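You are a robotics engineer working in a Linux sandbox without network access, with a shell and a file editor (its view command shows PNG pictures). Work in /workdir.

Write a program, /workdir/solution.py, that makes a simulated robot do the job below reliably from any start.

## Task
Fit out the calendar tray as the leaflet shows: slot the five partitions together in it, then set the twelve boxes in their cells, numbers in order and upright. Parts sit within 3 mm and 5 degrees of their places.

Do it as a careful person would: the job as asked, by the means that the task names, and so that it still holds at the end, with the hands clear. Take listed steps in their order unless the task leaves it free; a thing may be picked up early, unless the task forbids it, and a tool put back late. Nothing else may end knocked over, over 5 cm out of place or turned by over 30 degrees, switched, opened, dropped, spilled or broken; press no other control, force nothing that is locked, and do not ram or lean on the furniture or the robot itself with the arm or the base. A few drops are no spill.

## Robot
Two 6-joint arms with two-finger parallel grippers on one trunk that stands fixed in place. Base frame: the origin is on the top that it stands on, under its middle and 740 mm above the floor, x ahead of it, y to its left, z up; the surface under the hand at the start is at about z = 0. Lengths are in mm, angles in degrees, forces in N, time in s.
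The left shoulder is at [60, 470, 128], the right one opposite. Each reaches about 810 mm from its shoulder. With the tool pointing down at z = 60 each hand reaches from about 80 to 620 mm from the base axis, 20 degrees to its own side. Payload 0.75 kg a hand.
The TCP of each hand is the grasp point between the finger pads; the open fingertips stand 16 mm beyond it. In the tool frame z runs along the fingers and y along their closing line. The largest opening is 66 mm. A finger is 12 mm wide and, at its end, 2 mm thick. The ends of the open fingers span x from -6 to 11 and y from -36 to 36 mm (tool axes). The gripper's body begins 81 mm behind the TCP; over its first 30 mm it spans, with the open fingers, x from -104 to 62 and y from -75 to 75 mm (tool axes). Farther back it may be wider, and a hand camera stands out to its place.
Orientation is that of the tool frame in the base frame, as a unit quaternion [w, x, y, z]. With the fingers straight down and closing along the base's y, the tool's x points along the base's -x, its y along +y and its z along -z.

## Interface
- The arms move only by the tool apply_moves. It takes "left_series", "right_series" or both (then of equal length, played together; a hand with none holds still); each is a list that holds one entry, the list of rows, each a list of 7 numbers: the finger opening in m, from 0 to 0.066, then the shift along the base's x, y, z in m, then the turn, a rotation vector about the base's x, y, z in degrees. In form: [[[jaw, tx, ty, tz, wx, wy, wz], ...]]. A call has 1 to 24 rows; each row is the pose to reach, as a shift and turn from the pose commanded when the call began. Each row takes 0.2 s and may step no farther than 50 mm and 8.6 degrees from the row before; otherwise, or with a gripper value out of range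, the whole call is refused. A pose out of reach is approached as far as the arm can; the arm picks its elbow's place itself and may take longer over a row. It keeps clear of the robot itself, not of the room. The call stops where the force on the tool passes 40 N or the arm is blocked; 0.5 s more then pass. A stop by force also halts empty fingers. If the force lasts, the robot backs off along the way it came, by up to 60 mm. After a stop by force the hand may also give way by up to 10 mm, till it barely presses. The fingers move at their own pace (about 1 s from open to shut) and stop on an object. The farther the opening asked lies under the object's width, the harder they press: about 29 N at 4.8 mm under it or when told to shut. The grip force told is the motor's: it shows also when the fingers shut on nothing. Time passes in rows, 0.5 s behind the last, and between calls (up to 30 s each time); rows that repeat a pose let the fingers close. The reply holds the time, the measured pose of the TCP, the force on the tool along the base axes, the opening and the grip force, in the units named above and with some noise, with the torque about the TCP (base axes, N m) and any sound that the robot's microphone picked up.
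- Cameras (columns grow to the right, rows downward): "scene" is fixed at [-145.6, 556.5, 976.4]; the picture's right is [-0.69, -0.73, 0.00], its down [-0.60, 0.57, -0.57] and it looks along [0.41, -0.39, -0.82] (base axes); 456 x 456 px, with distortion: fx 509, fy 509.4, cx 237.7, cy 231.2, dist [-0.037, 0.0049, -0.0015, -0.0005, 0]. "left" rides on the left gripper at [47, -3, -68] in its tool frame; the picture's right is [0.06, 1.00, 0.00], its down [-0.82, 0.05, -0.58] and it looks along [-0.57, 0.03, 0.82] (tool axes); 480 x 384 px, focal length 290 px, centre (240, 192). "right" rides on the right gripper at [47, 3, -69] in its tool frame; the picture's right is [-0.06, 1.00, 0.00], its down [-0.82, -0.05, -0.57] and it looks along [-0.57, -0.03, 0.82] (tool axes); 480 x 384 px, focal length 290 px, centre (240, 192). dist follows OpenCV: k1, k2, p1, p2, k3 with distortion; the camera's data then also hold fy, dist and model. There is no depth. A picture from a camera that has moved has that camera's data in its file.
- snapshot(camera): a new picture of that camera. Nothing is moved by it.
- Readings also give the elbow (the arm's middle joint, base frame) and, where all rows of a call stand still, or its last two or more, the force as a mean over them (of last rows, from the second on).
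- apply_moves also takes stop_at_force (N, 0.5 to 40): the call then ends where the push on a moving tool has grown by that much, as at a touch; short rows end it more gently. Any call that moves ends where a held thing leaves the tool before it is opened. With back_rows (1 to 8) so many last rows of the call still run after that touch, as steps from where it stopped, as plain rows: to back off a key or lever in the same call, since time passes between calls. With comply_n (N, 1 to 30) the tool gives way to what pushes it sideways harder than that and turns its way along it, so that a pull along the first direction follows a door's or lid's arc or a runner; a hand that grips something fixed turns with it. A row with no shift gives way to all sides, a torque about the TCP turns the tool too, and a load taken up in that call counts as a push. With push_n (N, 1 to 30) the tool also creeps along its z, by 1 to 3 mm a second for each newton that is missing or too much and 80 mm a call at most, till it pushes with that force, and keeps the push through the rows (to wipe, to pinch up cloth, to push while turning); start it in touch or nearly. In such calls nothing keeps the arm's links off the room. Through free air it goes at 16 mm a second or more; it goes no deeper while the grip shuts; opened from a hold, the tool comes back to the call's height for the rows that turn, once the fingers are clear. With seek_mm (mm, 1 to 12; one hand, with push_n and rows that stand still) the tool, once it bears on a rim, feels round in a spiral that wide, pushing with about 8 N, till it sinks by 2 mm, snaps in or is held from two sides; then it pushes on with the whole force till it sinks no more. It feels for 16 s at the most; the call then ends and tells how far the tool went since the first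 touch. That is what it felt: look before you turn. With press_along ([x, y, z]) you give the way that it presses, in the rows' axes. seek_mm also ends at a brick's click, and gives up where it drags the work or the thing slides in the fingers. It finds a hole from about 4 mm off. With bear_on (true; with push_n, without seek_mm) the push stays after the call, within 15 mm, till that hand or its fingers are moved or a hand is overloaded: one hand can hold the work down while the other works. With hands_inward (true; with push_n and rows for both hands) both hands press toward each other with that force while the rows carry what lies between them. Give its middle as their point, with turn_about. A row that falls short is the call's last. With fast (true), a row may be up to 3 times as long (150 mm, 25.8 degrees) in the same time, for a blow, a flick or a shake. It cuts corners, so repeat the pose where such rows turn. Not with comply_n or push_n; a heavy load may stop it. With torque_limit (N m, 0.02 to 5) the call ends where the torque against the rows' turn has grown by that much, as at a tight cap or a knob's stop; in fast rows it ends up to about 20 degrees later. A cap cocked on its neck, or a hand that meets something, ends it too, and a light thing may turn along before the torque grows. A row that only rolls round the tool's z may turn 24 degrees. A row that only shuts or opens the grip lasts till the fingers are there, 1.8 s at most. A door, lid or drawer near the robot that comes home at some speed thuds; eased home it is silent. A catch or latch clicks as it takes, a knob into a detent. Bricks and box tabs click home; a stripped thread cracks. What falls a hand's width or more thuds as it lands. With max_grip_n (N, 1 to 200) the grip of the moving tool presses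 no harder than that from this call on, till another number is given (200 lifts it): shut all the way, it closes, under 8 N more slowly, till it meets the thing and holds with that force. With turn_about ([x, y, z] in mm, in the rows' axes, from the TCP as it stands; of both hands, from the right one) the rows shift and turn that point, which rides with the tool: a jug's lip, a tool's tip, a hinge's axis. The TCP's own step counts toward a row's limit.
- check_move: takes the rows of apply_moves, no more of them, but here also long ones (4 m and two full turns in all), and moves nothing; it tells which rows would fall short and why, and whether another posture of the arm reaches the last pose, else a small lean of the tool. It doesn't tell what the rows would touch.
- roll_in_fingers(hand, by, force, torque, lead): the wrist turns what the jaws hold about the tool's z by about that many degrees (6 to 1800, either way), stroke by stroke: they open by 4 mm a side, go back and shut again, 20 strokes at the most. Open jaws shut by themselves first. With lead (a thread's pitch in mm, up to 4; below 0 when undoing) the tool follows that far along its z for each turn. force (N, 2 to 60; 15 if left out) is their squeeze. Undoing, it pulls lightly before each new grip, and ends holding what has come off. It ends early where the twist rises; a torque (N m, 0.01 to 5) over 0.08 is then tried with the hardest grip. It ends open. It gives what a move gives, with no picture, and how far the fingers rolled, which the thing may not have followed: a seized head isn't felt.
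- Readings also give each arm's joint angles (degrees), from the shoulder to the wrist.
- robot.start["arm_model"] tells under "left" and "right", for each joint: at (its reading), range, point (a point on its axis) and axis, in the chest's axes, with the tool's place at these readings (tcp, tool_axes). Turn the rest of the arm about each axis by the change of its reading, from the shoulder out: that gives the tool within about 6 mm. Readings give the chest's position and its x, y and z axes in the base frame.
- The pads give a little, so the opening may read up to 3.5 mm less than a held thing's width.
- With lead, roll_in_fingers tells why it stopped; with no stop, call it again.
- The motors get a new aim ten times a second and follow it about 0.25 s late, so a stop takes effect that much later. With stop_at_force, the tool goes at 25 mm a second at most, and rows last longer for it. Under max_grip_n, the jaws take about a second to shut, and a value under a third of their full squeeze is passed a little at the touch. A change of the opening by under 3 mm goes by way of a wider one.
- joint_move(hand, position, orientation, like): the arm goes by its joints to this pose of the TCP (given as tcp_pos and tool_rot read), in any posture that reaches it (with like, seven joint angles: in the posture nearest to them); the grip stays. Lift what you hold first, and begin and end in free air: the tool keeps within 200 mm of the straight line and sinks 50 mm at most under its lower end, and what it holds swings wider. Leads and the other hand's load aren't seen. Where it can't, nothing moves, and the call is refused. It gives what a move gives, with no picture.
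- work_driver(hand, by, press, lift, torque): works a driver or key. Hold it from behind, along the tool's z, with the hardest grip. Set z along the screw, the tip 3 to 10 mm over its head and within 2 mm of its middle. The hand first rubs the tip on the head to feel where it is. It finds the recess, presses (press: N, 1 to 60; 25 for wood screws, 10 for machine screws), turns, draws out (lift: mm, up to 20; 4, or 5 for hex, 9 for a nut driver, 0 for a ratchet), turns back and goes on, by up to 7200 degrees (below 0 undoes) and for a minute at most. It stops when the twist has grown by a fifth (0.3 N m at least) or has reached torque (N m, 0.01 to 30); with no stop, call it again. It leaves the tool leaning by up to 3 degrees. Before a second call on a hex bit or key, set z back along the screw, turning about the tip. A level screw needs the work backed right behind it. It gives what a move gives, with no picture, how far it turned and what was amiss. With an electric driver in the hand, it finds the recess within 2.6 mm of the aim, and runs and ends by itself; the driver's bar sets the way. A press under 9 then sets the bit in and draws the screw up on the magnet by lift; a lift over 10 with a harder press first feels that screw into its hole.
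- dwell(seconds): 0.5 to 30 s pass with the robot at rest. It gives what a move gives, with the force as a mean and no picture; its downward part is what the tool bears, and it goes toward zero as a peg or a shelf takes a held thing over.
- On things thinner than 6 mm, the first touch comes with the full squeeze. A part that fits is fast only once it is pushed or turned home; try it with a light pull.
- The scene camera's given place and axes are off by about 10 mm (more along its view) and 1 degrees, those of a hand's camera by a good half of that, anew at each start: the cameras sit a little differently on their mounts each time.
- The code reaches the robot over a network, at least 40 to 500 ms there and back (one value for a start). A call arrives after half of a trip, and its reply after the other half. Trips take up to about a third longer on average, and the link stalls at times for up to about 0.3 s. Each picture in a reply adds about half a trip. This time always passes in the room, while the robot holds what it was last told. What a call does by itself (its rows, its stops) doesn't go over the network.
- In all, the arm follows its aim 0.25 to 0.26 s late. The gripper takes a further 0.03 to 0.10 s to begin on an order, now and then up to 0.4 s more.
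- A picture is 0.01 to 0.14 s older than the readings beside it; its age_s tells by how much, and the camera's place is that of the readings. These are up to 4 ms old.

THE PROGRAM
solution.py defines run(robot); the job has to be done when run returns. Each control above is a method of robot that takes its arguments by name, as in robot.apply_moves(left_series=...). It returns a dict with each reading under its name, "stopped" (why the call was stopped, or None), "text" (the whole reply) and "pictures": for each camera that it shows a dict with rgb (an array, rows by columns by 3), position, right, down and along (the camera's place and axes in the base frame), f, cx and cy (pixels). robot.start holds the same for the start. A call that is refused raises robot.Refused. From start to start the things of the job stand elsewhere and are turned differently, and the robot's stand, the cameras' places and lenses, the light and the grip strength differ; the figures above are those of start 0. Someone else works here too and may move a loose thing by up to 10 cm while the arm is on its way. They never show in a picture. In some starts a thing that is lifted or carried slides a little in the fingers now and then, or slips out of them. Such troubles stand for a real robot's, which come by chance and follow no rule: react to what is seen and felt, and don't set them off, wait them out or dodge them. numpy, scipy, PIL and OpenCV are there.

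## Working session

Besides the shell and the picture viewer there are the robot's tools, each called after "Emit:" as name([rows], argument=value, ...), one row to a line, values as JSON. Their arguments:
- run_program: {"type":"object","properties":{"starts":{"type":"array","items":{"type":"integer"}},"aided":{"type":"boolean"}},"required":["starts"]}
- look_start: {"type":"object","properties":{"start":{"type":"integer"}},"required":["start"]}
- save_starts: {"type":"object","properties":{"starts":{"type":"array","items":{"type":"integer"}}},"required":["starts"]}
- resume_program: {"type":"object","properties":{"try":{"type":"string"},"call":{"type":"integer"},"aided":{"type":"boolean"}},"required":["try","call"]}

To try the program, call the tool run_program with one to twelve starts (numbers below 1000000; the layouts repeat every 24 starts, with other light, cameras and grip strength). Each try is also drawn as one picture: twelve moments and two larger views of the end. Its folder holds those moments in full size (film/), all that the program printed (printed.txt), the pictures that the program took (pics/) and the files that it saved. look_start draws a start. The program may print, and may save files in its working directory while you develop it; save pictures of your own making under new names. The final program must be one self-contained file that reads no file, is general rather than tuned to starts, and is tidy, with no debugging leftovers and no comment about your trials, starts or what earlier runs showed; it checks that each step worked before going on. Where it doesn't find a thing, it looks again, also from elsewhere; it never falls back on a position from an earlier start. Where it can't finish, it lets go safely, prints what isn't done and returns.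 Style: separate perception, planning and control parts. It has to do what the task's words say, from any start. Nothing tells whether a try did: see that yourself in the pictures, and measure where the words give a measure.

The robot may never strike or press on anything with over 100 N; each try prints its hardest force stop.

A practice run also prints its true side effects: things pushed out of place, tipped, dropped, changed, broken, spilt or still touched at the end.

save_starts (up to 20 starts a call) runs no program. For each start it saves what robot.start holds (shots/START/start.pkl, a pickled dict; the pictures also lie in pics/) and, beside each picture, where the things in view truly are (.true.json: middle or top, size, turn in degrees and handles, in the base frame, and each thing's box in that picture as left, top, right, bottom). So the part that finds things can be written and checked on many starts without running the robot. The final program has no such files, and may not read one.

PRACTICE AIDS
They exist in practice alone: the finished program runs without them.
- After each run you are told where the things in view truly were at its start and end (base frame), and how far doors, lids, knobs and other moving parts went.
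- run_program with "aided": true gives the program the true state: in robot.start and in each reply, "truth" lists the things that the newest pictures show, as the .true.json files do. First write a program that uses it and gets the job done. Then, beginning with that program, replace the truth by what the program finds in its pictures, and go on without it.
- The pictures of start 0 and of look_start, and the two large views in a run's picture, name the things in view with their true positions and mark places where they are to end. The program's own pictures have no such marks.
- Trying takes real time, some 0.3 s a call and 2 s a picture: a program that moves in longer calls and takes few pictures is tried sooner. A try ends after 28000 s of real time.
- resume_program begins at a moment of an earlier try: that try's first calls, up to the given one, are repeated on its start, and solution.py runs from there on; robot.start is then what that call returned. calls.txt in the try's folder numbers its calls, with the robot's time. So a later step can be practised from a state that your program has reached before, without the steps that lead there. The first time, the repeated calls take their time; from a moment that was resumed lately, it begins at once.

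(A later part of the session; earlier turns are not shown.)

```bash
cd /workdir && wc -l src/*.py dev/*.py && cat src/a_math.py src/b_models.py
```

```text
   106 src/a_math.py
   143 src/b_models.py
   343 src/c_fit.py
   227 src/d_find.py
    85 src/e_calibration.py
   159 src/e_world.py
    74 src/f_kinematics.py
   227 src/g_planning.py
   170 src/h_control.py
   327 src/i_job.py
    28 dev/ba.py
    37 dev/base.py
    11 dev/crop.py
    48 dev/ctl0.py
    24 dev/e1.py
    17 dev/e10.py
    28 dev/e2.py
    24 dev/e3.py
    18 dev/e4.py
    35 dev/e5.py
    67 dev/e6.py
    17 dev/e7.py
     6 dev/e8.py
    15 dev/e9.py
     4 dev/ed.py
     4 dev/full.py
    77 dev/hooks.py
    20 dev/ins.py
    19 dev/jd.py
    30 dev/job0.py
    60 dev/job1.py
    23 dev/kin.py
    42 dev/lib.py
    13 dev/mont.py
    12 dev/montage.py
    20 dev/off.py
    16 dev/plot.py
    12 dev/rd.py
    24 dev/scatter.py
    78 dev/shapes0.py
    31 dev/t1.py
    35 dev/t10.py
    19 dev/t11.py
    38 dev/t12.py
    39 dev/t13.py
    28 dev/t14.py
    15 dev/t15.py
    25 dev/t16.py
    13 dev/t17.py
    16 dev/t18.py
    12 dev/t19.py
    13 dev/t2.py
    24 dev/t20.py
    14 dev/t21.py
    12 dev/t22.py
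    13 dev/t23.py
     9 dev/t24.py
    10 dev/t25.py
    14 dev/t26.py
    10 dev/t27.py
    20 dev/t28.py
    12 dev/t29.py
    31 dev/t3.py
    12 dev/t30.py
    14 dev/t31.py
    16 dev/t32.py
    26 dev/t33.py
     8 dev/t34.py
    31 dev/t35.py
     9 dev/t36.py
    15 dev/t37.py
    14 dev/t38.py
     6 dev/t39.py
    19 dev/t4.py
    15 dev/t40.py
    16 dev/t5.py
    38 dev/t6.py
    50 dev/t7.py
    18 dev/t8.py
    12 dev/t9.py
    29 dev/tab.py
    23 dev/viz.py
    59 dev/wrap.py
  3573 total
import itertools
import math
from collections import Counter, namedtuple
from functools import cached_property

import cv2
import numpy as np
from scipy.spatial.transform import Rotation

# =====================================================================================
# Poses: 4 x 4 matrices, lengths in mm, angles in degrees
# =====================================================================================

RAD = math.pi / 180


def rotation(rotvec):
    return cv2.Rodrigues(np.asarray(rotvec, float) * RAD)[0]


def rotvec_of(matrix):
    return Rotation.from_matrix(matrix[:3, :3]).as_rotvec(degrees=True)


def pose(position=(0, 0, 0), turn=None):
    result = np.eye(4)
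    result[:3, 3] = position
    if turn is not None:
        result[:3, :3] = turn
    return result


def flat_pose(x, y, z, yaw):
    return pose((x, y, z), rotation((0, 0, yaw)))


def inverse(p):
    return pose(-p[:3, :3].T @ p[:3, 3], p[:3, :3].T)


def apply(p, points):
    return np.asarray(points, float) @ p[:3, :3].T + p[:3, 3]


def nudged(p, step):
    """The pose after a small step (shift, rotation vector) in its own axes."""
    return p @ pose(step[:3], rotation(step[3:]))


def shifted(p, shift):
    """The pose, or the poses, after a shift along the base's axes."""
    return pose(shift) @ p


def raised(p, height):
    return shifted(p, (0, 0, height))


def turned_about(point, rotvec):
    return pose(point, rotation(rotvec)) @ pose(-np.asarray(point, float))


def difference(a, b):
    """The shift and the turn, both in the base's axes, that lead from pose a to pose b."""
    return np.r_[b[:3, 3] - a[:3, 3], rotvec_of(b[:3, :3] @ a[:3, :3].T)]


def displaced(p, change):
    return pose(p[:3, 3] + change[:3], rotation(change[3:]) @ p[:3, :3])


def step_between(a, b):
    """The step in a's axes that leads from pose a to pose b."""
    relative = inverse(a) @ b
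    return np.r_[relative[:3, 3], rotvec_of(relative)]


def step_transfer(relative):
    """Maps a step of one frame to the same motion seen in a frame placed at `relative` in it."""
    turn, (x, y, z) = relative[:3, :3].T, relative[:3, 3]
    result = np.zeros((6, 6))
    result[:3, :3] = result[3:, 3:] = turn
    result[:3, 3:] = turn @ np.array([[0, z, -y], [-z, 0, x], [y, -x, 0]]) * RAD
    return result


def yaw_of(p):
    return math.degrees(math.atan2(p[1, 0], p[0, 0]))


def tilt_of(p):
    return math.degrees(math.acos(np.clip(p[2, 2], -1, 1)))


def wrapped(angle):
    return (angle + 180) % 360 - 180


def unit(vectors):
    vectors = np.asarray(vectors, float)
    return vectors / np.maximum(np.linalg.norm(vectors, axis=-1, keepdims=True), 1e-9)


def spread(*sigmas):
    """A covariance matrix from standard deviations."""
    return np.diag(np.square(np.array(sigmas, float)))


# =====================================================================================
# The kit as the leaflet shows it, and the hand, as sets of convex solids
# =====================================================================================

# Each material's log brightness, red against blue, and green against both.
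MATERIALS = np.array([(5.03, 0.56, 0.09), (4.00, 0.05, -0.01), (5.05, 0.35, 0.08), (4.85, 0.22, 0.01),
                      (4.40, 0.98, -0.43), (4.35, -0.02, 0.36), (4.50, -0.50, -0.06), (5.30, 0.13, 0.02),
                      (4.80, 0.30, 0.00)], np.float32)
SHADE = np.array([-0.9, 0.25, 0.05])  # What an upright face gains where only the table lights it.
WOOD, BLACK, CREAM, GREY, RED, GREEN, BLUE, WHITE, UNKNOWN = range(len(MATERIALS))

# The tray's frame lies on the table under its middle: x along the rows, y toward the first row.
FLOOR, NEST = 10.0, 18.5
CARD, CARD_HEIGHT = 3.0, 32.0
RIM = FLOOR + CARD_HEIGHT + 1.6
INSIDE = np.array([213.0, 150.0])
SLOT, LEAD_IN = 3.9, (1.9, 3.0)
LONG_GROOVES, SHORT_GROOVES = (23.5, -23.5), (-59.0, 0.0, 59.0)
COLUMNS = ((-83.5, 44), (-29.5, 54), (29.5, 54), (83.5, 44))
ROWS = ((50, 48), (0, 42), (-50, 48))
BOX_COLOURS = (RED, GREEN, BLUE, WHITE, WHITE, RED, GREEN, BLUE, GREEN, WHITE, RED, BLUE)
BOX_BEVEL, BOX_HEIGHT, KNOB_TOP, KNOB_RADIUS, KNOB_AT = 1.9, 35.0, 51.0, 7.0, 9.0
RACK_FLOOR, RACK_PITCH = 5.0, 36.0

FINGERTIP = np.array([3.6, 0.0, 16.0])
WIDEST = 66.0

Solid = namedtuple("Solid", "corners edges normals offsets material")


class Kind:
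    def __init__(self, name, size, colour, shape):
        self.name, self.size, self.colour, self.shape = name, np.array(size), colour, shape


class Seat:
    """A kind of part's place, in the tray's frame."""

    def __init__(self, kind, placed):
        self.kind, self.pose = kind, placed


def loft(lower, upper, material):
    """The convex solid between two parallel rings of corners."""
    rings = np.array([lower, upper], float)
    following = np.roll(rings, -1, axis=1)
    edges = np.concatenate([np.stack([rings, following], 2).reshape(-1, 2, 3), rings.transpose(1, 0, 2)])
    sides = following[0] - rings[0]
    cap = np.cross(sides[0], sides[1])
    normals = unit(np.vstack([np.cross(sides, rings[1] - rings[0]), cap, cap]))
    anchors = np.vstack([rings[0], rings[:, 0]])
    normals *= np.sign(np.sum(normals * (anchors - rings.mean((0, 1))), 1))[:, None]
    return Solid(rings.reshape(-1, 3), edges, normals, np.sum(normals * anchors, 1), material)


def prism(outline, extent, axes, material):
    """A convex outline in the first two of `axes`, drawn out along the third."""
    rings = np.zeros((2, len(outline), 3))
    rings[:, :, axes[:2]] = outline
    rings[:, :, axes[2]] = np.reshape(extent, (2, 1))
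    return loft(*rings, material)


def rectangle(xs, ys, z):
    return [(xs[0], ys[0], z), (xs[1], ys[0], z), (xs[1], ys[1], z), (xs[0], ys[1], z)]


def block(xs, ys, zs, material):
    return loft(rectangle(xs, ys, zs[0]), rectangle(xs, ys, zs[1]), material)


def teeth(length, slots, root, tip):
    """Outlines of the pieces between slots that open, with a lead-in, at the height `tip`."""
    ends = [-length / 2, *(slot + side * SLOT / 2 for slot in sorted(slots) for side in (-1, 1)), length / 2]
    knee = tip - math.copysign(LEAD_IN[1], tip - root)
    for i in range(0, len(ends), 2):
        a, b = ends[i:i + 2]
        left = [(a + LEAD_IN[0], tip), (a, knee)] if i else [(a, tip)]
        right = [(b, knee), (b - LEAD_IN[0], tip)] if i + 2 < len(ends) else [(b, tip)]
        yield [(a, root), (b, root), *right, *left]


def tray_shape():
    (a, b), top = INSIDE / 2, FLOOR + CARD_HEIGHT
    (liner_a, liner_b), (wall_a, wall_b), (nest_a, nest_b) = (INSIDE / 2 + k * CARD for k in (1, 2, 6))
    solids = [block((-liner_a, liner_a), (-liner_b, liner_b), (0, FLOOR), BLACK)]
    for k in (-1, 1):
        solids += [block((-wall_a, wall_a), (k * liner_b, k * wall_b), (0, RIM), BLACK),
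                   block((k * liner_a, k * wall_a), (-liner_b, liner_b), (0, RIM), BLACK),
                   block((-nest_a, nest_a), (k * wall_b, k * nest_b), (0, NEST), UNKNOWN),
                   block((k * wall_a, k * nest_a), (-wall_b, wall_b), (0, NEST), UNKNOWN)]
        solids += [prism(tooth, (k * b, k * liner_b), [0, 2, 1], CREAM)
                   for tooth in teeth(2 * liner_a, SHORT_GROOVES, FLOOR, top)]
        solids += [prism(tooth, (k * a, k * liner_a), [1, 2, 0], CREAM)
                   for tooth in teeth(2 * b, LONG_GROOVES, FLOOR, top)]
    return solids


def partition_kind(name, span, slots, slots_up):
    """A partition's frame lies under the middle of its lower edge, x along it."""
    length, faces = span + 2 * CARD - 1, (-CARD / 2, CARD / 2)
    spine, tip = (0, CARD_HEIGHT) if slots_up else (CARD_HEIGHT, 0)
    shape = [block((-length / 2, length / 2), faces, (spine, CARD_HEIGHT / 2), GREY)]
    shape += [prism(tooth, faces, [0, 2, 1], GREY) for tooth in teeth(length, slots, CARD_HEIGHT / 2, tip)]
    return Kind(name, (length, CARD, CARD_HEIGHT), GREY, shape)


def box_kind(index):
    """A box's frame lies under its middle, y toward the top of its number, where the knob is."""
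    width, depth, colour = COLUMNS[index % 4][1], ROWS[index // 4][1], BOX_COLOURS[index]
    angles = np.arange(16) * math.pi / 8
    knob = np.c_[np.cos(angles), np.sin(angles)] * KNOB_RADIUS + (0, KNOB_AT)
    shape = [block((-width / 2, width / 2), (-depth / 2, depth / 2), (BOX_BEVEL, BOX_HEIGHT), colour),
             prism(knob, (BOX_HEIGHT + 4, KNOB_TOP), [0, 1, 2], WOOD)]
    return Kind(f"box {index + 1}", (width, depth, BOX_HEIGHT), colour, shape)


def finger_shape(opening):
    """The two fingers in the tool's frame."""
    return [loft(rectangle((-1.4, 8.6), side * (opening / 2 + np.array([0, 1.8])), FINGERTIP[2]),
                 rectangle((-24.7, 21.8), side * (opening / 2 + np.array([6.35, 30.45])), -50), BLACK)
            for side in (-1, 1)]


def finger_mounts(opening):
    """What carries the fingers, as far as the hand's own camera sees it."""
    return [block((-25, 22), (side * (opening / 2 + 4), side * 80), (-52, -38.5), UNKNOWN) for side in (-1, 1)]


GRIPPER_BODY = [block((-104, 62), (-75, 75), (-150, -81), UNKNOWN), block((-45, 45), (-45, 45), (-240, -150), UNKNOWN)]
TRAY = tray_shape()
LEAFLET = [block((-210, 210), (0, 2), (0, 297), WHITE)]
LONG = partition_kind("long partition", INSIDE[0], SHORT_GROOVES, slots_up=True)
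SHORT = partition_kind("short partition", INSIDE[1], LONG_GROOVES, slots_up=False)
BOXES = [box_kind(index) for index in range(12)]
KINDS = (LONG, SHORT, *BOXES)

# What goes where in the tray's frame, in the leaflet's order.
SEATS = ([Seat(LONG, flat_pose(0, y, FLOOR, 0)) for y in LONG_GROOVES]
         + [Seat(SHORT, flat_pose(x, 0, FLOOR, 90)) for x in SHORT_GROOVES]
         + [Seat(kind, flat_pose(COLUMNS[i % 4][0], ROWS[i // 4][0], FLOOR, 0)) for i, kind in enumerate(BOXES)])
```

```bash
cd /workdir && cat src/g_planning.py src/h_control.py
```

```text
# =====================================================================================
# Planning: grips, routes and viewpoints
# =====================================================================================

PINCH = np.array([3.0, 0.0, 9.0])
TRAVEL_HEIGHT, WRIST_TO_LOAD = 82.0, 220.0
CLUTTER_HEIGHT = FLOOR + KNOB_TOP
ROW_SHIFT, ROW_TURN = 42.0, 7.5

Grips = namedtuple("Grips", "hands costs")
Move = namedtuple("Move", "arm grip target seat")


def open_for(kind):
    """The opening with which the fingers come and go."""
    return 18.0 if kind.colour == GREY else 32.0


def grips_of(kind):
    """The hand's poses in a part's frame: on a box's knob, or on a partition's upper edge."""
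    leans = range(-30, 31, 5)
    if kind.colour == GREY:
        spots = (-45, -30, -15, 0, 15, 30, 45) if kind is LONG else (-50, -6, 0, 6, 50)
        options = [(x, 0, CARD_HEIGHT - (13 if kind is SHORT and abs(x) > 20 else 17), yaw, lean)
                   for x in spots for yaw in (0, 180) for lean in leans]
    else:
        options = [(0, KNOB_AT, KNOB_TOP - 4 + abs(lean) / 25, yaw, lean) for yaw in range(0, 360, 10) for lean in leans]
    return Grips(np.array([hand_pose(*option) @ pose(-PINCH) for option in options]),
                 np.array([abs(x) / 15 + ((lean + 5) / 15) ** 2 for x, _, _, _, lean in options]))


def edge_points(shape, spacing):
    edges = np.concatenate([solid.edges for solid in shape])
    return np.concatenate([np.linspace(a, b, 2 + int(np.linalg.norm(b - a) / spacing))[:-1] for a, b in edges])


def in_rows(way):
    """Cuts a way, given as a function of the shares done, into steps that fit a row each."""
    trial = way(np.linspace(0, 1, 7))
    steps = np.array([difference(a, b) for a, b in zip(trial, trial[1:])]).reshape(-1, 2, 3)
    count = math.ceil(len(steps) * np.max(np.linalg.norm(steps, axis=2) / (ROW_SHIFT, ROW_TURN)) + 1e-6)
    return way(np.arange(1, count + 1) / count)


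def straight(start, goal, pace=ROW_SHIFT):
    """The rows from one pose to another, `pace` mm long at most and with turns to match."""
    change = difference(start, goal)
    limits = pace, min(ROW_TURN, pace / 3)
    count = max(1, math.ceil(np.max(np.linalg.norm(change.reshape(2, 3), axis=1) / limits)))
    return [displaced(start, change * (i + 1) / count) for i in range(count)]


def entry_path(kind, target, toward):
    """A part's poses on its way into the tray, the first just over it and the last well inside.

    It goes in with one end or corner first, a little short of the wall. The wrist alone then
    swings it to that wall, so that the wall and not the aim decides where the rest comes down.
    """
    box = kind.colour != GREY
    way = np.sign(apply(inverse(target), toward)) * (1, box, 0)
    lip, rise, first, short_by, lean_on = (CARD_HEIGHT - BOX_BEVEL, 4, 1.5, 1.0, 1.5) if box else (RIM - FLOOR, 10, 3, 1.0, 1.2)
    tilt = np.cross((0, 0, 1), way * rise / kind.size) / RAD
    swung = tilt - np.cross((0, 0, 1), way * (short_by + lean_on) / WRIST_TO_LOAD) / RAD
    stages = [(-short_by, -6, tilt), (-short_by, first, tilt), (lean_on, first + 2, swung), (lean_on, 12, swung),
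              (0, 14, np.zeros(3))]
    return [target @ pose(way * along + (0, 0, lip - depth)) @ turned_about(way * kind.size / 2, turn)
            for along, depth, turn in stages]


class Obstacles:
    """The faces of many convex solids, to measure how far points keep from them."""

    def __init__(self, bodies):
        solids = [(body.pose, solid) for body in bodies for solid in body.shape]
        self.normals = np.concatenate([solid.normals @ placed[:3, :3].T for placed, solid in solids])
        self.offsets = np.concatenate([solid.offsets + solid.normals @ placed[:3, :3].T @ placed[:3, 3]
                                       for placed, solid in solids])
        self.starts = np.cumsum([0] + [len(solid.offsets) for _, solid in solids[:-1]])

    def distance(self, points):
        return np.maximum.reduceat(points @ self.normals.T - self.offsets, self.starts, axis=1).min()


class Planner:
    """Chooses how the arms take, carry and watch the parts. All poses are true ones."""

    BODY_POINTS = edge_points(GRIPPER_BODY, 30)

    def __init__(self, arms, world):
        self.arms, self.world = arms, world
        self.grips = {kind: grips_of(kind) for kind in KINDS}

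    def _slack(self, arm, hands):
        return arm.kinematics.slack(self.world.calibration.joints(arm.side, hands))

    def _obstacles(self, arm, beside=None, hands=()):
        """All that an arm must keep clear of, save one part; `hands` are poses of the other hand."""
        bodies = [body for body in self.world.bodies() if body not in (beside, arm.load)]
        gripper = GRIPPER_BODY + finger_shape(WIDEST)
        return Obstacles(bodies + self.world.surroundings() + [Frame(hand, gripper) for hand in hands])

    def _room(self, arm, hand, points, obstacles):
        """How far the given points of the hand, and with a margin the bulk of the arm, keep clear."""
        body = apply(hand, self.BODY_POINTS)
        forearm = np.linspace(*arm.kinematics.joint_places(arm.kinematics.solve(hand))[1:], 6)
        return min(obstacles.distance(apply(hand, points)), obstacles.distance(body) - 8,
                   body[:, 2].min() - CLUTTER_HEIGHT - 8, obstacles.distance(forearm) - 50)

    def _costs(self, arm, kind, places):
        """For each of these places of a part and each grip, how awkward it is; infinite if out of reach."""
        grips = self.grips[kind]
        hands = np.asarray(places)[:, None] @ grips.hands
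        slack = np.minimum(self._slack(arm, hands), self._slack(arm, raised(hands, TRAVEL_HEIGHT)))
        return np.where(slack > 3, grips.costs / 2 + 2 * np.exp(-slack / 8), np.inf)

    def _leg(self, part, start, target):
        """The best cost, arm and grip that take a part from one place to another; None if there is none."""
        costs = np.array([self._costs(arm, part.kind, [start, target]).sum(0) for arm in self.arms])
        fingers = edge_points(finger_shape(open_for(part.kind)), 5)
        obstacles = self._obstacles(self.arms[0], beside=part)
        for side, index in zip(*np.unravel_index(np.argsort(costs, axis=None), costs.shape)):
            arm, grip = self.arms[side], self.grips[part.kind].hands[index]
            if np.isinf(costs[side, index]):
                break
            if all(self._room(arm, place @ grip, fingers, obstacles) > 2.5 for place in (start, target)):
                return costs[side, index], arm, grip
        return None

    def _stopovers(self, part, seat):
        """Where a part may wait for a new grip: a partition in free grooves, a box on the bare table."""
        if not part.is_box:
            return [(self.world.place_of(other), other) for other in self.world.free_seats([part.kind])
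                    if other is not seat]
        return [(flat_pose(x, y, 0, yaw), None) for x, y in self.world.bare_spots(part) for yaw in range(0, 360, 30)]

    def next_move(self, part, seat):
        """Takes a part to its seat if one easy grip does it, or else to a stopover; None if nothing does."""
        target = self.world.place_of(seat)
        direct = self._leg(part, part.pose, target)
        best, bar = (Move(*direct[1:], target, seat), direct[0] - 3) if direct else (None, np.inf)
        stopovers = self._stopovers(part, seat) if bar > 0 else []
        if stopovers:
            places = [part.pose, target] + [place for place, _ in stopovers]
            costs = np.array([self._costs(arm, part.kind, places) for arm in self.arms])
            totals = sum((costs[:, end, None] + costs[:, 2:]).min((0, 2)) for end in (0, 1))
            totals += [np.linalg.norm(place[:2, 3] - target[:2, 3]) / 1000 for place, _ in stopovers]
            for index in np.argsort(totals)[:40]:
                if totals[index] >= bar:
                    break
                place, groove = stopovers[index]
                first, second = self._leg(part, part.pose, place), self._leg(part, place, target)
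                if first and second and first[0] + second[0] < bar:
                    return Move(*first[1:], place, groove)
        return best

    def awkwardness(self, part):
        return min(self._costs(arm, part.kind, [part.pose]).min() for arm in self.arms)

    def entry(self, arm, target, attempt):
        """The load's way into the tray; the end that leads changes from one attempt to the next."""
        shoulder = arm.kinematics.shoulder
        paths = [entry_path(arm.load.kind, target, toward) for toward in (shoulder, 2 * target[:3, 3] - shoulder)]
        paths = [path for path in paths if self._slack(arm, raised(path[0] @ arm.grip, 40)) > 1] or paths[:1]
        return paths[attempt % len(paths)]

    def pressing(self, part, target):
        """The arm, and its pose at the end, that presses a part's highest end home with shut fingers."""
        if part.is_box:
            spot, yaws = (0, KNOB_AT, KNOB_TOP), range(0, 360, 30)
        else:
            spot, yaws = (math.copysign(part.kind.size[0] / 2 - 30, part.pose[2, 0]), 0, CARD_HEIGHT), (90, -90)
        fingers = edge_points(finger_shape(0), 5)
        for lean, yaw, arm in itertools.product((0, -10, 10, -20, 20), yaws, self.arms):
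            hand = target @ hand_pose(*spot, yaw, lean) @ pose(-FINGERTIP)
            if (self._slack(arm, np.array([hand, raised(hand, TRAVEL_HEIGHT)])).min() > 5
                    and self._room(arm, raised(hand, 2), fingers, self._obstacles(arm, beside=part)) > 1):
                return arm, hand
        return None, None

    def _carried_points(self, arm):
        points = edge_points(finger_shape(arm.opening), 12)
        if arm.load:
            points = np.vstack([points, apply(inverse(arm.grip), edge_points(arm.load.shape[:1], 20)),
                                apply(inverse(arm.grip), edge_points(arm.load.shape, 300))])
        return points

    def aloft(self, arm, hand, height=TRAVEL_HEIGHT):
        """The pose lifted, if need be, till the fingers and their load are at this height."""
        return raised(hand, max(0, height - apply(hand, self._carried_points(arm))[:, 2].min()))

    def route(self, arm, goal):
        """The rows that lift the hand, take it over everything and lower it to the goal; None if blocked."""
        kinematics, start, points = arm.kinematics, self.world.hand(arm), self._carried_points(arm)
        obstacles = self._obstacles(arm, hands=[self.world.hand(other) for other in self.arms if other is not arm])
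        for extra, by_hub in itertools.product((0, 30, 70), (False, True)):
            first, last = (self.aloft(arm, hand, TRAVEL_HEIGHT + extra) for hand in (start, raised(goal, 10)))
            corners = [first, *(self._at_hub(arm, hand) for hand in (first, last) if by_hub), last]
            if np.isnan(kinematics.solve(np.array(corners))).any():
                continue
            over = [hand for a, b in zip(corners, corners[1:])
                    for hand in in_rows(lambda shares: kinematics.sweep(a, b, shares))]
            at_first, at_last = (self._room(arm, hand, points, obstacles) - 2 for hand in (first, last))
            needed = min(12, at_first, max(at_last, 0))
            if (self._slack(arm, np.array(over)).min() > min(0, self._slack(arm, start)) - 1
                    and all(self._room(arm, hand, points, obstacles) > needed for hand in over)):
                return straight(start, first) + over + straight(last, goal)
        return None

    @staticmethod
    def _at_hub(arm, hand):
        """The hand as it is turned on the wrist, drawn back to the open space before the shoulder."""
        joints = arm.kinematics.solve(hand)
        hub = arm.kinematics.forward(np.array([min(joints[0], 35), 0, 85, *joints[3:]]))
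        return raised(hub, max(hand[2, 3], 170) - hub[2, 3])

    def viewpoint(self, arm, point, options, hands=()):
        """The first of the options (bearing, slope, distance) from which an open hand can look at a point."""
        obstacles, fingers = self._obstacles(arm, hands=hands), edge_points(finger_shape(WIDEST), 12)
        for bearing, slope, distance in options:
            turn = hand_pose(0, 0, 0, bearing, 72 - slope)[:3, :3]
            camera = point - distance * rotation((0, 0, bearing)) @ rotation((0, slope, 0))[:, 0]
            hand = pose(camera - turn @ arm.mount[:3, 3], turn)
            if (self._slack(arm, hand) > 8 and self.aloft(arm, hand)[2, 3] == hand[2, 3]
                    and self._room(arm, hand, fingers, obstacles) > 25):
                yield hand


# =====================================================================================
# Control
# =====================================================================================

class Trouble(Exception):
    """A step didn't work."""


def tool_pose(reply, side):
    w, x, y, z = reply[f"{side}_tool_rot"]
    return pose(reply[f"{side}_tcp_pos"], Rotation.from_quat([x, y, z, w]).as_matrix())


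def camera_pose(picture):
    axes = np.array([picture["right"], picture["down"], picture["along"]]).T
    return pose(picture["position"], Rotation.from_matrix(axes).as_matrix())


class Arm:
    """One arm: what it reads, where it is meant to be, what it was told for that, and what it holds."""

    def __init__(self, side, start):
        self.side, self.sign = side, 1 if side == "right" else -1
        self.kinematics = Kinematics(start["arm_model"][side], start["chest position"])
        self.read, self.opening = tool_pose(start, side), start[f"{side}_opening"]
        self.given_mount = inverse(self.read) @ camera_pose(start["pictures"][side])
        self.mount, self.tint = self.given_mount, 0
        self.jaw, self.heading, self.bias = WIDEST, np.zeros(6), np.zeros(6)
        self.load = self.grip = self.source = None
        self.resume()

    @property
    def joints(self):
        return self.kinematics.solve(self.read)

    @property
    def holds(self):
        """Whether the shut fingers stand as far apart as they do on the load."""
        return self.load is not None and abs(self.opening - (12.5 if self.load.is_box else 2.6)) < 1.8

    def posed(self, x, y, z, yaw, lean):
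        """A pose that is given for the right hand, mirrored for the left one."""
        return hand_pose(x, y * self.sign, z, yaw * self.sign, lean)

    def resume(self):
        """Goes on from where the arm stands, when its last command isn't known."""
        self.meant, self.trips = self.read, 0
        self.told = self.command_for(self.read)

    def command_for(self, goal):
        """The command under which the arm moves on to a pose, in spite of its joints' sag and friction."""
        joints = self.kinematics.solve(goal)
        change = joints - self.kinematics.solve(self.meant)
        self.meant, self.heading = goal, np.where(np.abs(change) > 0.03, np.sign(change), self.heading)
        lever = math.sin(RAD * (joints[1] + self.kinematics.crank)) + math.sin(RAD * (joints[1] + joints[2]))
        sag = np.array([0, 0.9 * lever - 0.1, 0.33, 0, 0.05, 0])
        play = np.array([0.1, 0.23 + 0.6 * lever, 0.45, 0.12, 0.18, 0.15])
        return displaced(self.kinematics.forward(joints - sag + play * self.heading), self.bias)

    def learn_bias(self, gain):
        """Takes up a share of the miss that the arm shows in free air."""
        miss = gain * difference(self.read, self.meant)
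        self.bias, self.meant = self.bias + miss, displaced(self.meant, -miss)

    def row(self, command):
        change = difference(self.told, command)
        return [self.jaw / 1000, *(change[:3] / 1000).tolist(), *change[3:].tolist()]


class Driver:
    """Moves the arms and takes the pictures."""

    ROWS_A_CALL = 20
    BLOCKED_LAG = 7.0
    RUN_UP = np.array([0, 0.6, 0.6, 0, -1.2, 0])

    def __init__(self, robot, world):
        self.robot, self.world = robot, world

    def snapshot(self, arm):
        picture = self.robot.snapshot(camera=arm.side)["pictures"][arm.side]
        arm.read = camera_pose(picture) @ inverse(arm.given_mount)
        return picture

    def look(self, arm):
        return self.world.view(arm, self.snapshot(arm))

    def _play(self, paths):
        """Runs arms through poses in terms of their readings."""
        commands = {}
        for arm, path in paths.items():
            corners = [arm.told, *(arm.command_for(goal) for goal in path + path[-1:])]
            commands[arm] = [row for a, b in zip(corners, corners[1:]) for row in straight(a, b)]
        count = max(len(rows) for rows in commands.values())
        for first in range(0, count, self.ROWS_A_CALL):
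            series, before = {}, {arm: arm.told for arm in commands}
            for arm, rows in commands.items():
                rows = (rows + rows[-1:] * count)[first:min(first + self.ROWS_A_CALL, count)]
                series[f"{arm.side}_series"], arm.told = [[arm.row(row) for row in rows]], rows[-1]
            try:
                reply = self.robot.apply_moves(**series)
            except self.robot.Refused as refusal:
                for arm in paths:
                    arm.told, arm.meant = before[arm], arm.read
                raise Trouble(f"the move was refused: {refusal}") from refusal
            for arm in self.world.arms:
                arm.read, arm.opening = tool_pose(reply, arm.side), reply[f"{arm.side}_opening"]
            if reply["stopped"]:
                for arm in paths:
                    arm.resume()
                raise Trouble(f"the move was stopped: {reply['stopped']}")

    def _reading_for(self, arm, hand):
        joints = self.world.calibration.joints(arm.side, hand)
        if np.isnan(joints).any():
            raise Trouble("it is out of reach")
        return arm.kinematics.forward(joints)

    def travel(self, routes):
        """Takes arms through free air along routes of true poses."""
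        self._play({arm: [self._reading_for(arm, hand) for hand in route] for arm, route in routes.items()})
        for arm in routes:
            arm.trips += 1
            arm.learn_bias(max(0.25, 1 / arm.trips))

    def _creep(self, arm, readings, pace):
        corners = [arm.meant, *readings]
        self._play({arm: [row for a, b in zip(corners, corners[1:]) for row in straight(a, b, pace)]})

    def glide(self, arm, hands, pace=3.0):
        """Takes a hand through true poses by `pace` mm a row; it may bear on things."""
        self._creep(arm, [self._reading_for(arm, hand) for hand in hands], pace)

    def lower(self, arm, hand, heights):
        """Comes straight down over a true pose through these heights; tells whether the way was free."""
        for height in heights:
            if self.held_up(arm):
                return False
            self.glide(arm, [raised(hand, height)])
        return not self.held_up(arm)

    def home_in(self, arm, hand, heights):
        """Comes down over a true pose in free air and corrects its aim at these heights.

        Shoulder and elbow take a run-up to each, so that they slide the same way as on the way ahead.
        """
        for height in heights:
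            goal = self._reading_for(arm, raised(hand, height))
            run_up = arm.kinematics.forward(arm.kinematics.solve(goal) - self.RUN_UP)
            self._creep(arm, [run_up, run_up, goal], pace=3)
            if height < heights[0] and self.held_up(arm):
                raise Trouble("something is in the way")
            arm.learn_bias(0.5)

    def held_up(self, arm):
        return arm.read[2, 3] - arm.meant[2, 3] > self.BLOCKED_LAG

    def lift(self, arm, height):
        """Goes straight up from where the hand stands, slowly at first."""
        hand, arm.meant = self.world.hand(arm), arm.read
        self.glide(arm, [raised(hand, min(height, 10))])
        if height > 10:
            self.glide(arm, [raised(hand, height)], pace=6)

    def set_jaw(self, arm, opening):
        """Opens or shuts the fingers with the joints at ease."""
        arm.jaw, arm.heading = opening, np.zeros(6)
        self._play({arm: [arm.meant] * 2})
```

```bash
cd /workdir && cat src/i_job.py
```

```text
# =====================================================================================
# The job
# =====================================================================================

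# Poses (x, y, z, yaw, lean) of the right hand.
REST = (250, -350, 240, 0, 0)
SURVEY = [(300, -190, 280, -165, -20), (340, -170, 280, 150, -20), (220, -270, 280, 100, -20),
          (380, -270, 280, 70, -10), (380, -390, 280, 30, -10), (360, -510, 280, -10, -15), (260, -350, 280, -95, -15)]


class Job:
    ROUNDS, TRIES_A_KIND, TRIES_A_SEARCH, TRIES_AN_ENTRY, TRIES_A_PRESS = 3, 4, 8, 6, 5
    SURELY_INSIDE = 11.0

    def __init__(self, robot):
        self.arms = [Arm(side, robot.start) for side in ("left", "right")]
        self.world = World(self.arms)
        self.planner, self.driver = Planner(self.arms, self.world), Driver(robot, self.world)

    # ---- Getting about and looking

    def other(self, arm):
        return self.arms[1 - self.arms.index(arm)]

    def go(self, goals):
        routes = {arm: self.planner.route(arm, goal) for arm, goal in goals.items()}
        if not all(routes.values()):
            raise Trouble("there is no free way")
        self.driver.travel(routes)

    def rest(self, *arms):
        goals = {arm: arm.posed(*REST) for arm in arms}
        goals = {arm: goal for arm, goal in goals.items() if np.linalg.norm(difference(arm.read, goal)[:3]) > 40}
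        if goals:
            self.go(goals)

    def aim_camera(self, arm, point, options, hands=()):
        """Takes a hand to the first of these viewpoints that it can get to; tells whether there was one."""
        arm.jaw = WIDEST
        for hand in itertools.islice(self.planner.viewpoint(arm, point, options, hands), 5):
            route = self.planner.route(arm, hand)
            if route:
                self.driver.travel({arm: route})
                return True
        return False

    def look_at(self, point, options):
        """A view of a point by the nearer hand that can take one."""
        for arm in sorted(self.arms, key=lambda arm: np.linalg.norm(point - arm.kinematics.shoulder)):
            if not arm.load:
                if not self.other(arm).load:
                    self.rest(self.other(arm))
                if self.aim_camera(arm, point, options):
                    return self.driver.look(arm)
        raise Trouble("there is no place to look from")

    def scan(self, turn):
        """Views of the whole table, with the hands turned by so many degrees from their usual way."""
        views = []
        for x, y, z, yaw, lean in SURVEY:
            routes = {arm: self.planner.route(arm, arm.posed(x, y, z, yaw + turn, lean)) for arm in self.arms}
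            routes = {arm: route for arm, route in routes.items() if route}
            if routes:
                self.driver.travel(routes)
                views += [self.driver.look(arm) for arm in routes]
        self.rest(*self.arms)
        return views

    def survey(self):
        """Finds the cameras' true places, the tray, the arms' errors, the leaflet and the parts."""
        self.rest(*self.arms)
        views = self.scan(0)
        for arm in self.arms:
            own = [view for view in views if view.side == arm.side]
            arm.mount, arm.tint = locate_camera(own, arm.mount), table_tint(own)
            for view in own:
                view.mount, view.tint = arm.mount, arm.tint
                view.cover_fingers(WIDEST)
        if not self.world.find_tray(views) and not self.world.find_tray(self.scan(20)):
            raise Trouble("the tray isn't to be seen")
        for arm in self.arms:
            for bearing, distance in ((40, 290), (90, 250), (130, 270), (0, 220)):
                options = [(arm.sign * (bearing + aside), slope, distance)
                           for aside in (0, 15, -15) for slope in (60, 50, 70)]
                if self.aim_camera(arm, self.world.tray.pose[:3, 3], options):
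                    self.world.calibrate(self.driver.look(arm))
            self.rest(arm)
        self.world.calibration.anchor()
        self.world.refresh(views)
        self.world.find_leaflet(views)
        self.world.update(views)

    def examine(self, part, attempt):
        """Looks at a loose part from close by; tells whether it, or one like it, stands there."""
        turns = np.roll((90, -90, 60, -60, 120, -120, 30, -30, 150, -150, 0, 180), -2 * attempt)
        view = self.look_at(part.middle, [(yaw_of(part.pose) + turn, slope, distance)
                                          for distance in (230, 290) for turn in turns for slope in (55, 65, 45)])
        return self.world.recognise(view, part)

    def find(self, kind):
        """A loose part of this kind that has just been seen from close by."""
        examined = []
        for attempt in range(self.TRIES_A_SEARCH):
            alike = [part for part in self.world.loose() if part.kind.colour == kind.colour and part not in examined
                     and self.planner.awkwardness(part) < np.inf]
            if alike:
                part = min(alike, key=lambda part: (part.kind is not kind, self.planner.awkwardness(part)))
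                examined.append(part)
                if self.examine(part, attempt) and part.kind is kind:
                    return part
            else:
                self.world.update(self.scan(15 * (-1) ** attempt))
        raise Trouble(f"no {kind.name} is to be seen")

    # ---- Handling

    def pick(self, part, move):
        arm, driver = move.arm, self.driver
        self.rest(self.other(arm))
        arm.jaw, believed = WIDEST, part.pose
        self.go({arm: self.planner.aloft(arm, part.pose @ move.grip)})
        if not self.world.refine(driver.look(arm), part) or np.abs(step_between(believed, part.pose)).max() > 12:
            raise Trouble("it isn't where it was")
        arm.jaw, hand = open_for(part.kind), part.pose @ move.grip
        driver.home_in(arm, hand, (28, 17, 7) if part.is_box else (40, 29))
        if not driver.lower(arm, hand, (0,) if part.is_box else (14, 0)):
            raise Trouble("something is in the fingers' way")
        driver.set_jaw(arm, 0)
        arm.load, arm.grip, arm.source = part, inverse(part.pose) @ self.world.hand(arm), (part.pose, part.seat)
        part.seat = None
        self.check_grip(arm)
        driver.lift(arm, 36)
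        self.check_grip(arm)

    @staticmethod
    def check_grip(arm):
        if not arm.holds:
            raise Trouble("it isn't in the fingers")

    def sight(self, arm, watchers, leeway):
        """Measures the load against the tray, and with that its place in the hand."""
        self.check_grip(arm)
        if not self.world.track(arm, [self.driver.look(each) for each in (arm, *watchers)], leeway):
            raise Trouble("it can't be made out in the hand")

    def post_watcher(self, arm, target):
        """Puts the other hand where it sees the load from the side, which the holding hand doesn't."""
        options = [(yaw_of(target) + turn, slope, distance) for distance in (240, 280, 320) for slope in (45, 35)
                   for turn in (60, -60, 120, -120, 45, -45, 135, -135, 30, -30, 150, -150)]
        hands = [raised(target @ arm.grip, height) for height in (0, 40, 80)]
        posted = self.aim_camera(self.other(arm), apply(target, (0, 0, 45)), options, hands)
        return [self.other(arm)] if posted else []

    def insert(self, arm, watchers, target, attempt):
        """One try at bringing the load so far into its place in the tray that it can be let go."""
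        driver, path = self.driver, self.planner.entry(arm, target, attempt)
        driver.home_in(arm, path[0] @ arm.grip, (20,))
        self.sight(arm, watchers, leeway=3)
        driver.home_in(arm, path[0] @ arm.grip, (10, 0))
        driver.glide(arm, [placed @ arm.grip for placed in path[1:]], pace=2)
        driver.lower(arm, target @ arm.grip, (10, -1))
        arm.load.pose = self.world.hand(arm) @ inverse(arm.grip)
        if step_between(target, arm.load.pose)[2] > self.SURELY_INSIDE:
            self.sight(arm, watchers, leeway=3)
            if not has_entered(arm.load, target):
                raise Trouble("it has caught on an edge")

    def press(self, part, target):
        arm, hand = self.planner.pressing(part, target)
        if arm is None:
            raise Trouble("no hand can press it home")
        self.rest(self.other(arm))
        arm.jaw, proud = 0, foot_heights(part, target).max()
        self.go({arm: self.planner.aloft(arm, hand)})
        self.driver.home_in(arm, hand, (proud + 20, proud + 8))
        self.driver.lower(arm, hand, [*np.arange(proud - 6, 0, -8), -3])
        self.driver.lift(arm, 36)

    def seated_view(self, part, turn):
        """A view of a part in the tray from its side; `turn` picks another one."""
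        turns = np.roll((70, -70, 110, -110, 50, -50, 130, -130), -turn)
        return self.look_at(part.middle, [(yaw_of(part.pose) + aside, slope, distance)
                                          for distance in (230, 290) for aside in turns for slope in (50, 60, 40)])

    def settle(self, part, views):
        """Sees that a part which was let go in the tray has gone home, and presses it there if it hasn't."""
        target = self.world.place_of(part.seat)
        for attempt in range(self.TRIES_A_PRESS):
            if self.world.measure_seated(part, views):
                if sits_at(part, target):
                    part.pose = target
                    return
                if has_entered(part, target):
                    self.press(part, target)
            views = [self.seated_view(part, attempt)]
        part.seat = None
        raise Trouble("it hasn't gone home")

    def set_down(self, arm, target):
        """Stands the load on the table or in its rack."""
        self.driver.home_in(arm, target @ arm.grip, (55,))
        self.sight(arm, [], leeway=3)
        self.driver.home_in(arm, target @ arm.grip, (35, 16))
        self.driver.lower(arm, target @ arm.grip, (6, -2))
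        arm.load.pose = target

    def place(self, arm, target, seat):
        part = arm.load
        above = target if seat is None else raised(self.planner.entry(arm, target, 0)[0], 30)
        self.go({arm: self.planner.aloft(arm, above @ arm.grip)})
        if seat is None:
            self.set_down(arm, target)
            self.let_go(arm)
            return
        watchers = self.post_watcher(arm, target)
        for attempt in range(self.TRIES_AN_ENTRY):
            try:
                self.insert(arm, watchers, target, attempt)
                break
            except Trouble:
                if not arm.holds or attempt + 1 == self.TRIES_AN_ENTRY:
                    raise
                self.driver.lift(arm, (target @ arm.grip)[2, 3] + 70 - self.world.hand(arm)[2, 3])
        self.let_go(arm)
        part.seat = seat
        self.settle(part, [self.driver.look(each) for each in (arm, *watchers)])

    def let_go(self, arm):
        arm.meant = arm.read
        self.driver.set_jaw(arm, open_for(arm.load.kind))
        arm.load = None
        self.driver.lift(arm, 36)

    def lay_down(self, arm):
        """Brings the load down on bare table till it bears there, wherever it hangs in the hand, and lets go."""
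        for x, y in self.world.bare_spots(arm.load):
            spot = flat_pose(x, y, 0, yaw_of(arm.load.pose))
            route = self.planner.route(arm, self.planner.aloft(arm, spot @ arm.grip))
            if route:
                self.driver.travel({arm: route})
                self.driver.lower(arm, spot @ arm.grip, range(60, -9, -6))
                arm.load.pose = spot
                self.let_go(arm)
                return
        raise Trouble("there is no room to put it down")

    def free_hands(self):
        """After a trouble, puts what the hands still hold back where it came from."""
        for arm in self.arms:
            if arm.holds:
                self.rest(self.other(arm))
                try:
                    self.place(arm, *arm.source)
                except Trouble:
                    if arm.holds:
                        self.lay_down(arm)
            if arm.load:
                arm.load.pose = arm.source[0]
                self.let_go(arm)

    # ---- The steps

    def fill(self, kind):
        """Brings a part of this kind to the farthest of its free seats, which leaves the nearer ones as stopovers."""
        part = self.find(kind)
        seat = max(self.world.free_seats([kind]),
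                   key=lambda seat: np.linalg.norm(self.world.place_of(seat)[:2, 3] - part.pose[:2, 3]))
        while part.seat is not seat:
            move = self.planner.next_move(part, seat)
            if move is None:
                raise Trouble("no hand can take it there")
            self.pick(part, move)
            self.place(move.arm, move.target, move.seat)

    def inspect(self, kinds):
        """Sees that the seated parts of these kinds are still home."""
        tray = self.world.tray.pose
        views = [self.look_at(apply(tray, (along, 0, RIM)), [(yaw_of(tray) + turn + aside, slope, 270)
                                                             for aside in (0, 25, -25) for slope in (55, 65, 45)])
                 for along, turn in ((-30, 40), (30, 140))]
        for part in [part for part in self.world.parts if part.seat and part.kind in kinds]:
            self.settle(part, views)

    def attempt(self, name, step, *arguments):
        """Runs a step with free hands; tells whether it worked."""
        try:
            self.free_hands()
            step(*arguments)
            return True
        except Trouble as trouble:
            print(f"{name}: {trouble}")
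            return False

    def complete(self, kinds, must_wait):
        """Fills the seats of these kinds in their order; where they `must_wait`, none is passed over."""
        for _ in range(self.ROUNDS):
            for kind in kinds:
                failures = 0
                while self.world.free_seats([kind]) and failures < self.TRIES_A_KIND:
                    failures += not self.attempt(kind.name, self.fill, kind)
                if must_wait and self.world.free_seats([kind]):
                    break
            if self.attempt("inspection", self.inspect, kinds) and not self.world.free_seats(kinds):
                return True
        return not self.world.free_seats(kinds)

    def run(self):
        if self.attempt("survey", self.survey) and self.complete((LONG, SHORT), must_wait=True):
            self.complete(BOXES, must_wait=False)

    def finish(self):
        """Takes the hands away, empty, and says what is left to do."""
        for _ in range(3):
            if self.attempt("withdrawing", self.rest, *self.arms):
                break
        missing = [seat.kind.name for seat in self.world.free_seats()]
        print(f"Not done: {', '.join(missing)}." if missing else "The tray is fitted out.")


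def run(robot):
    job = Job(robot)
    try:
        job.run()
    finally:
        job.finish()
```

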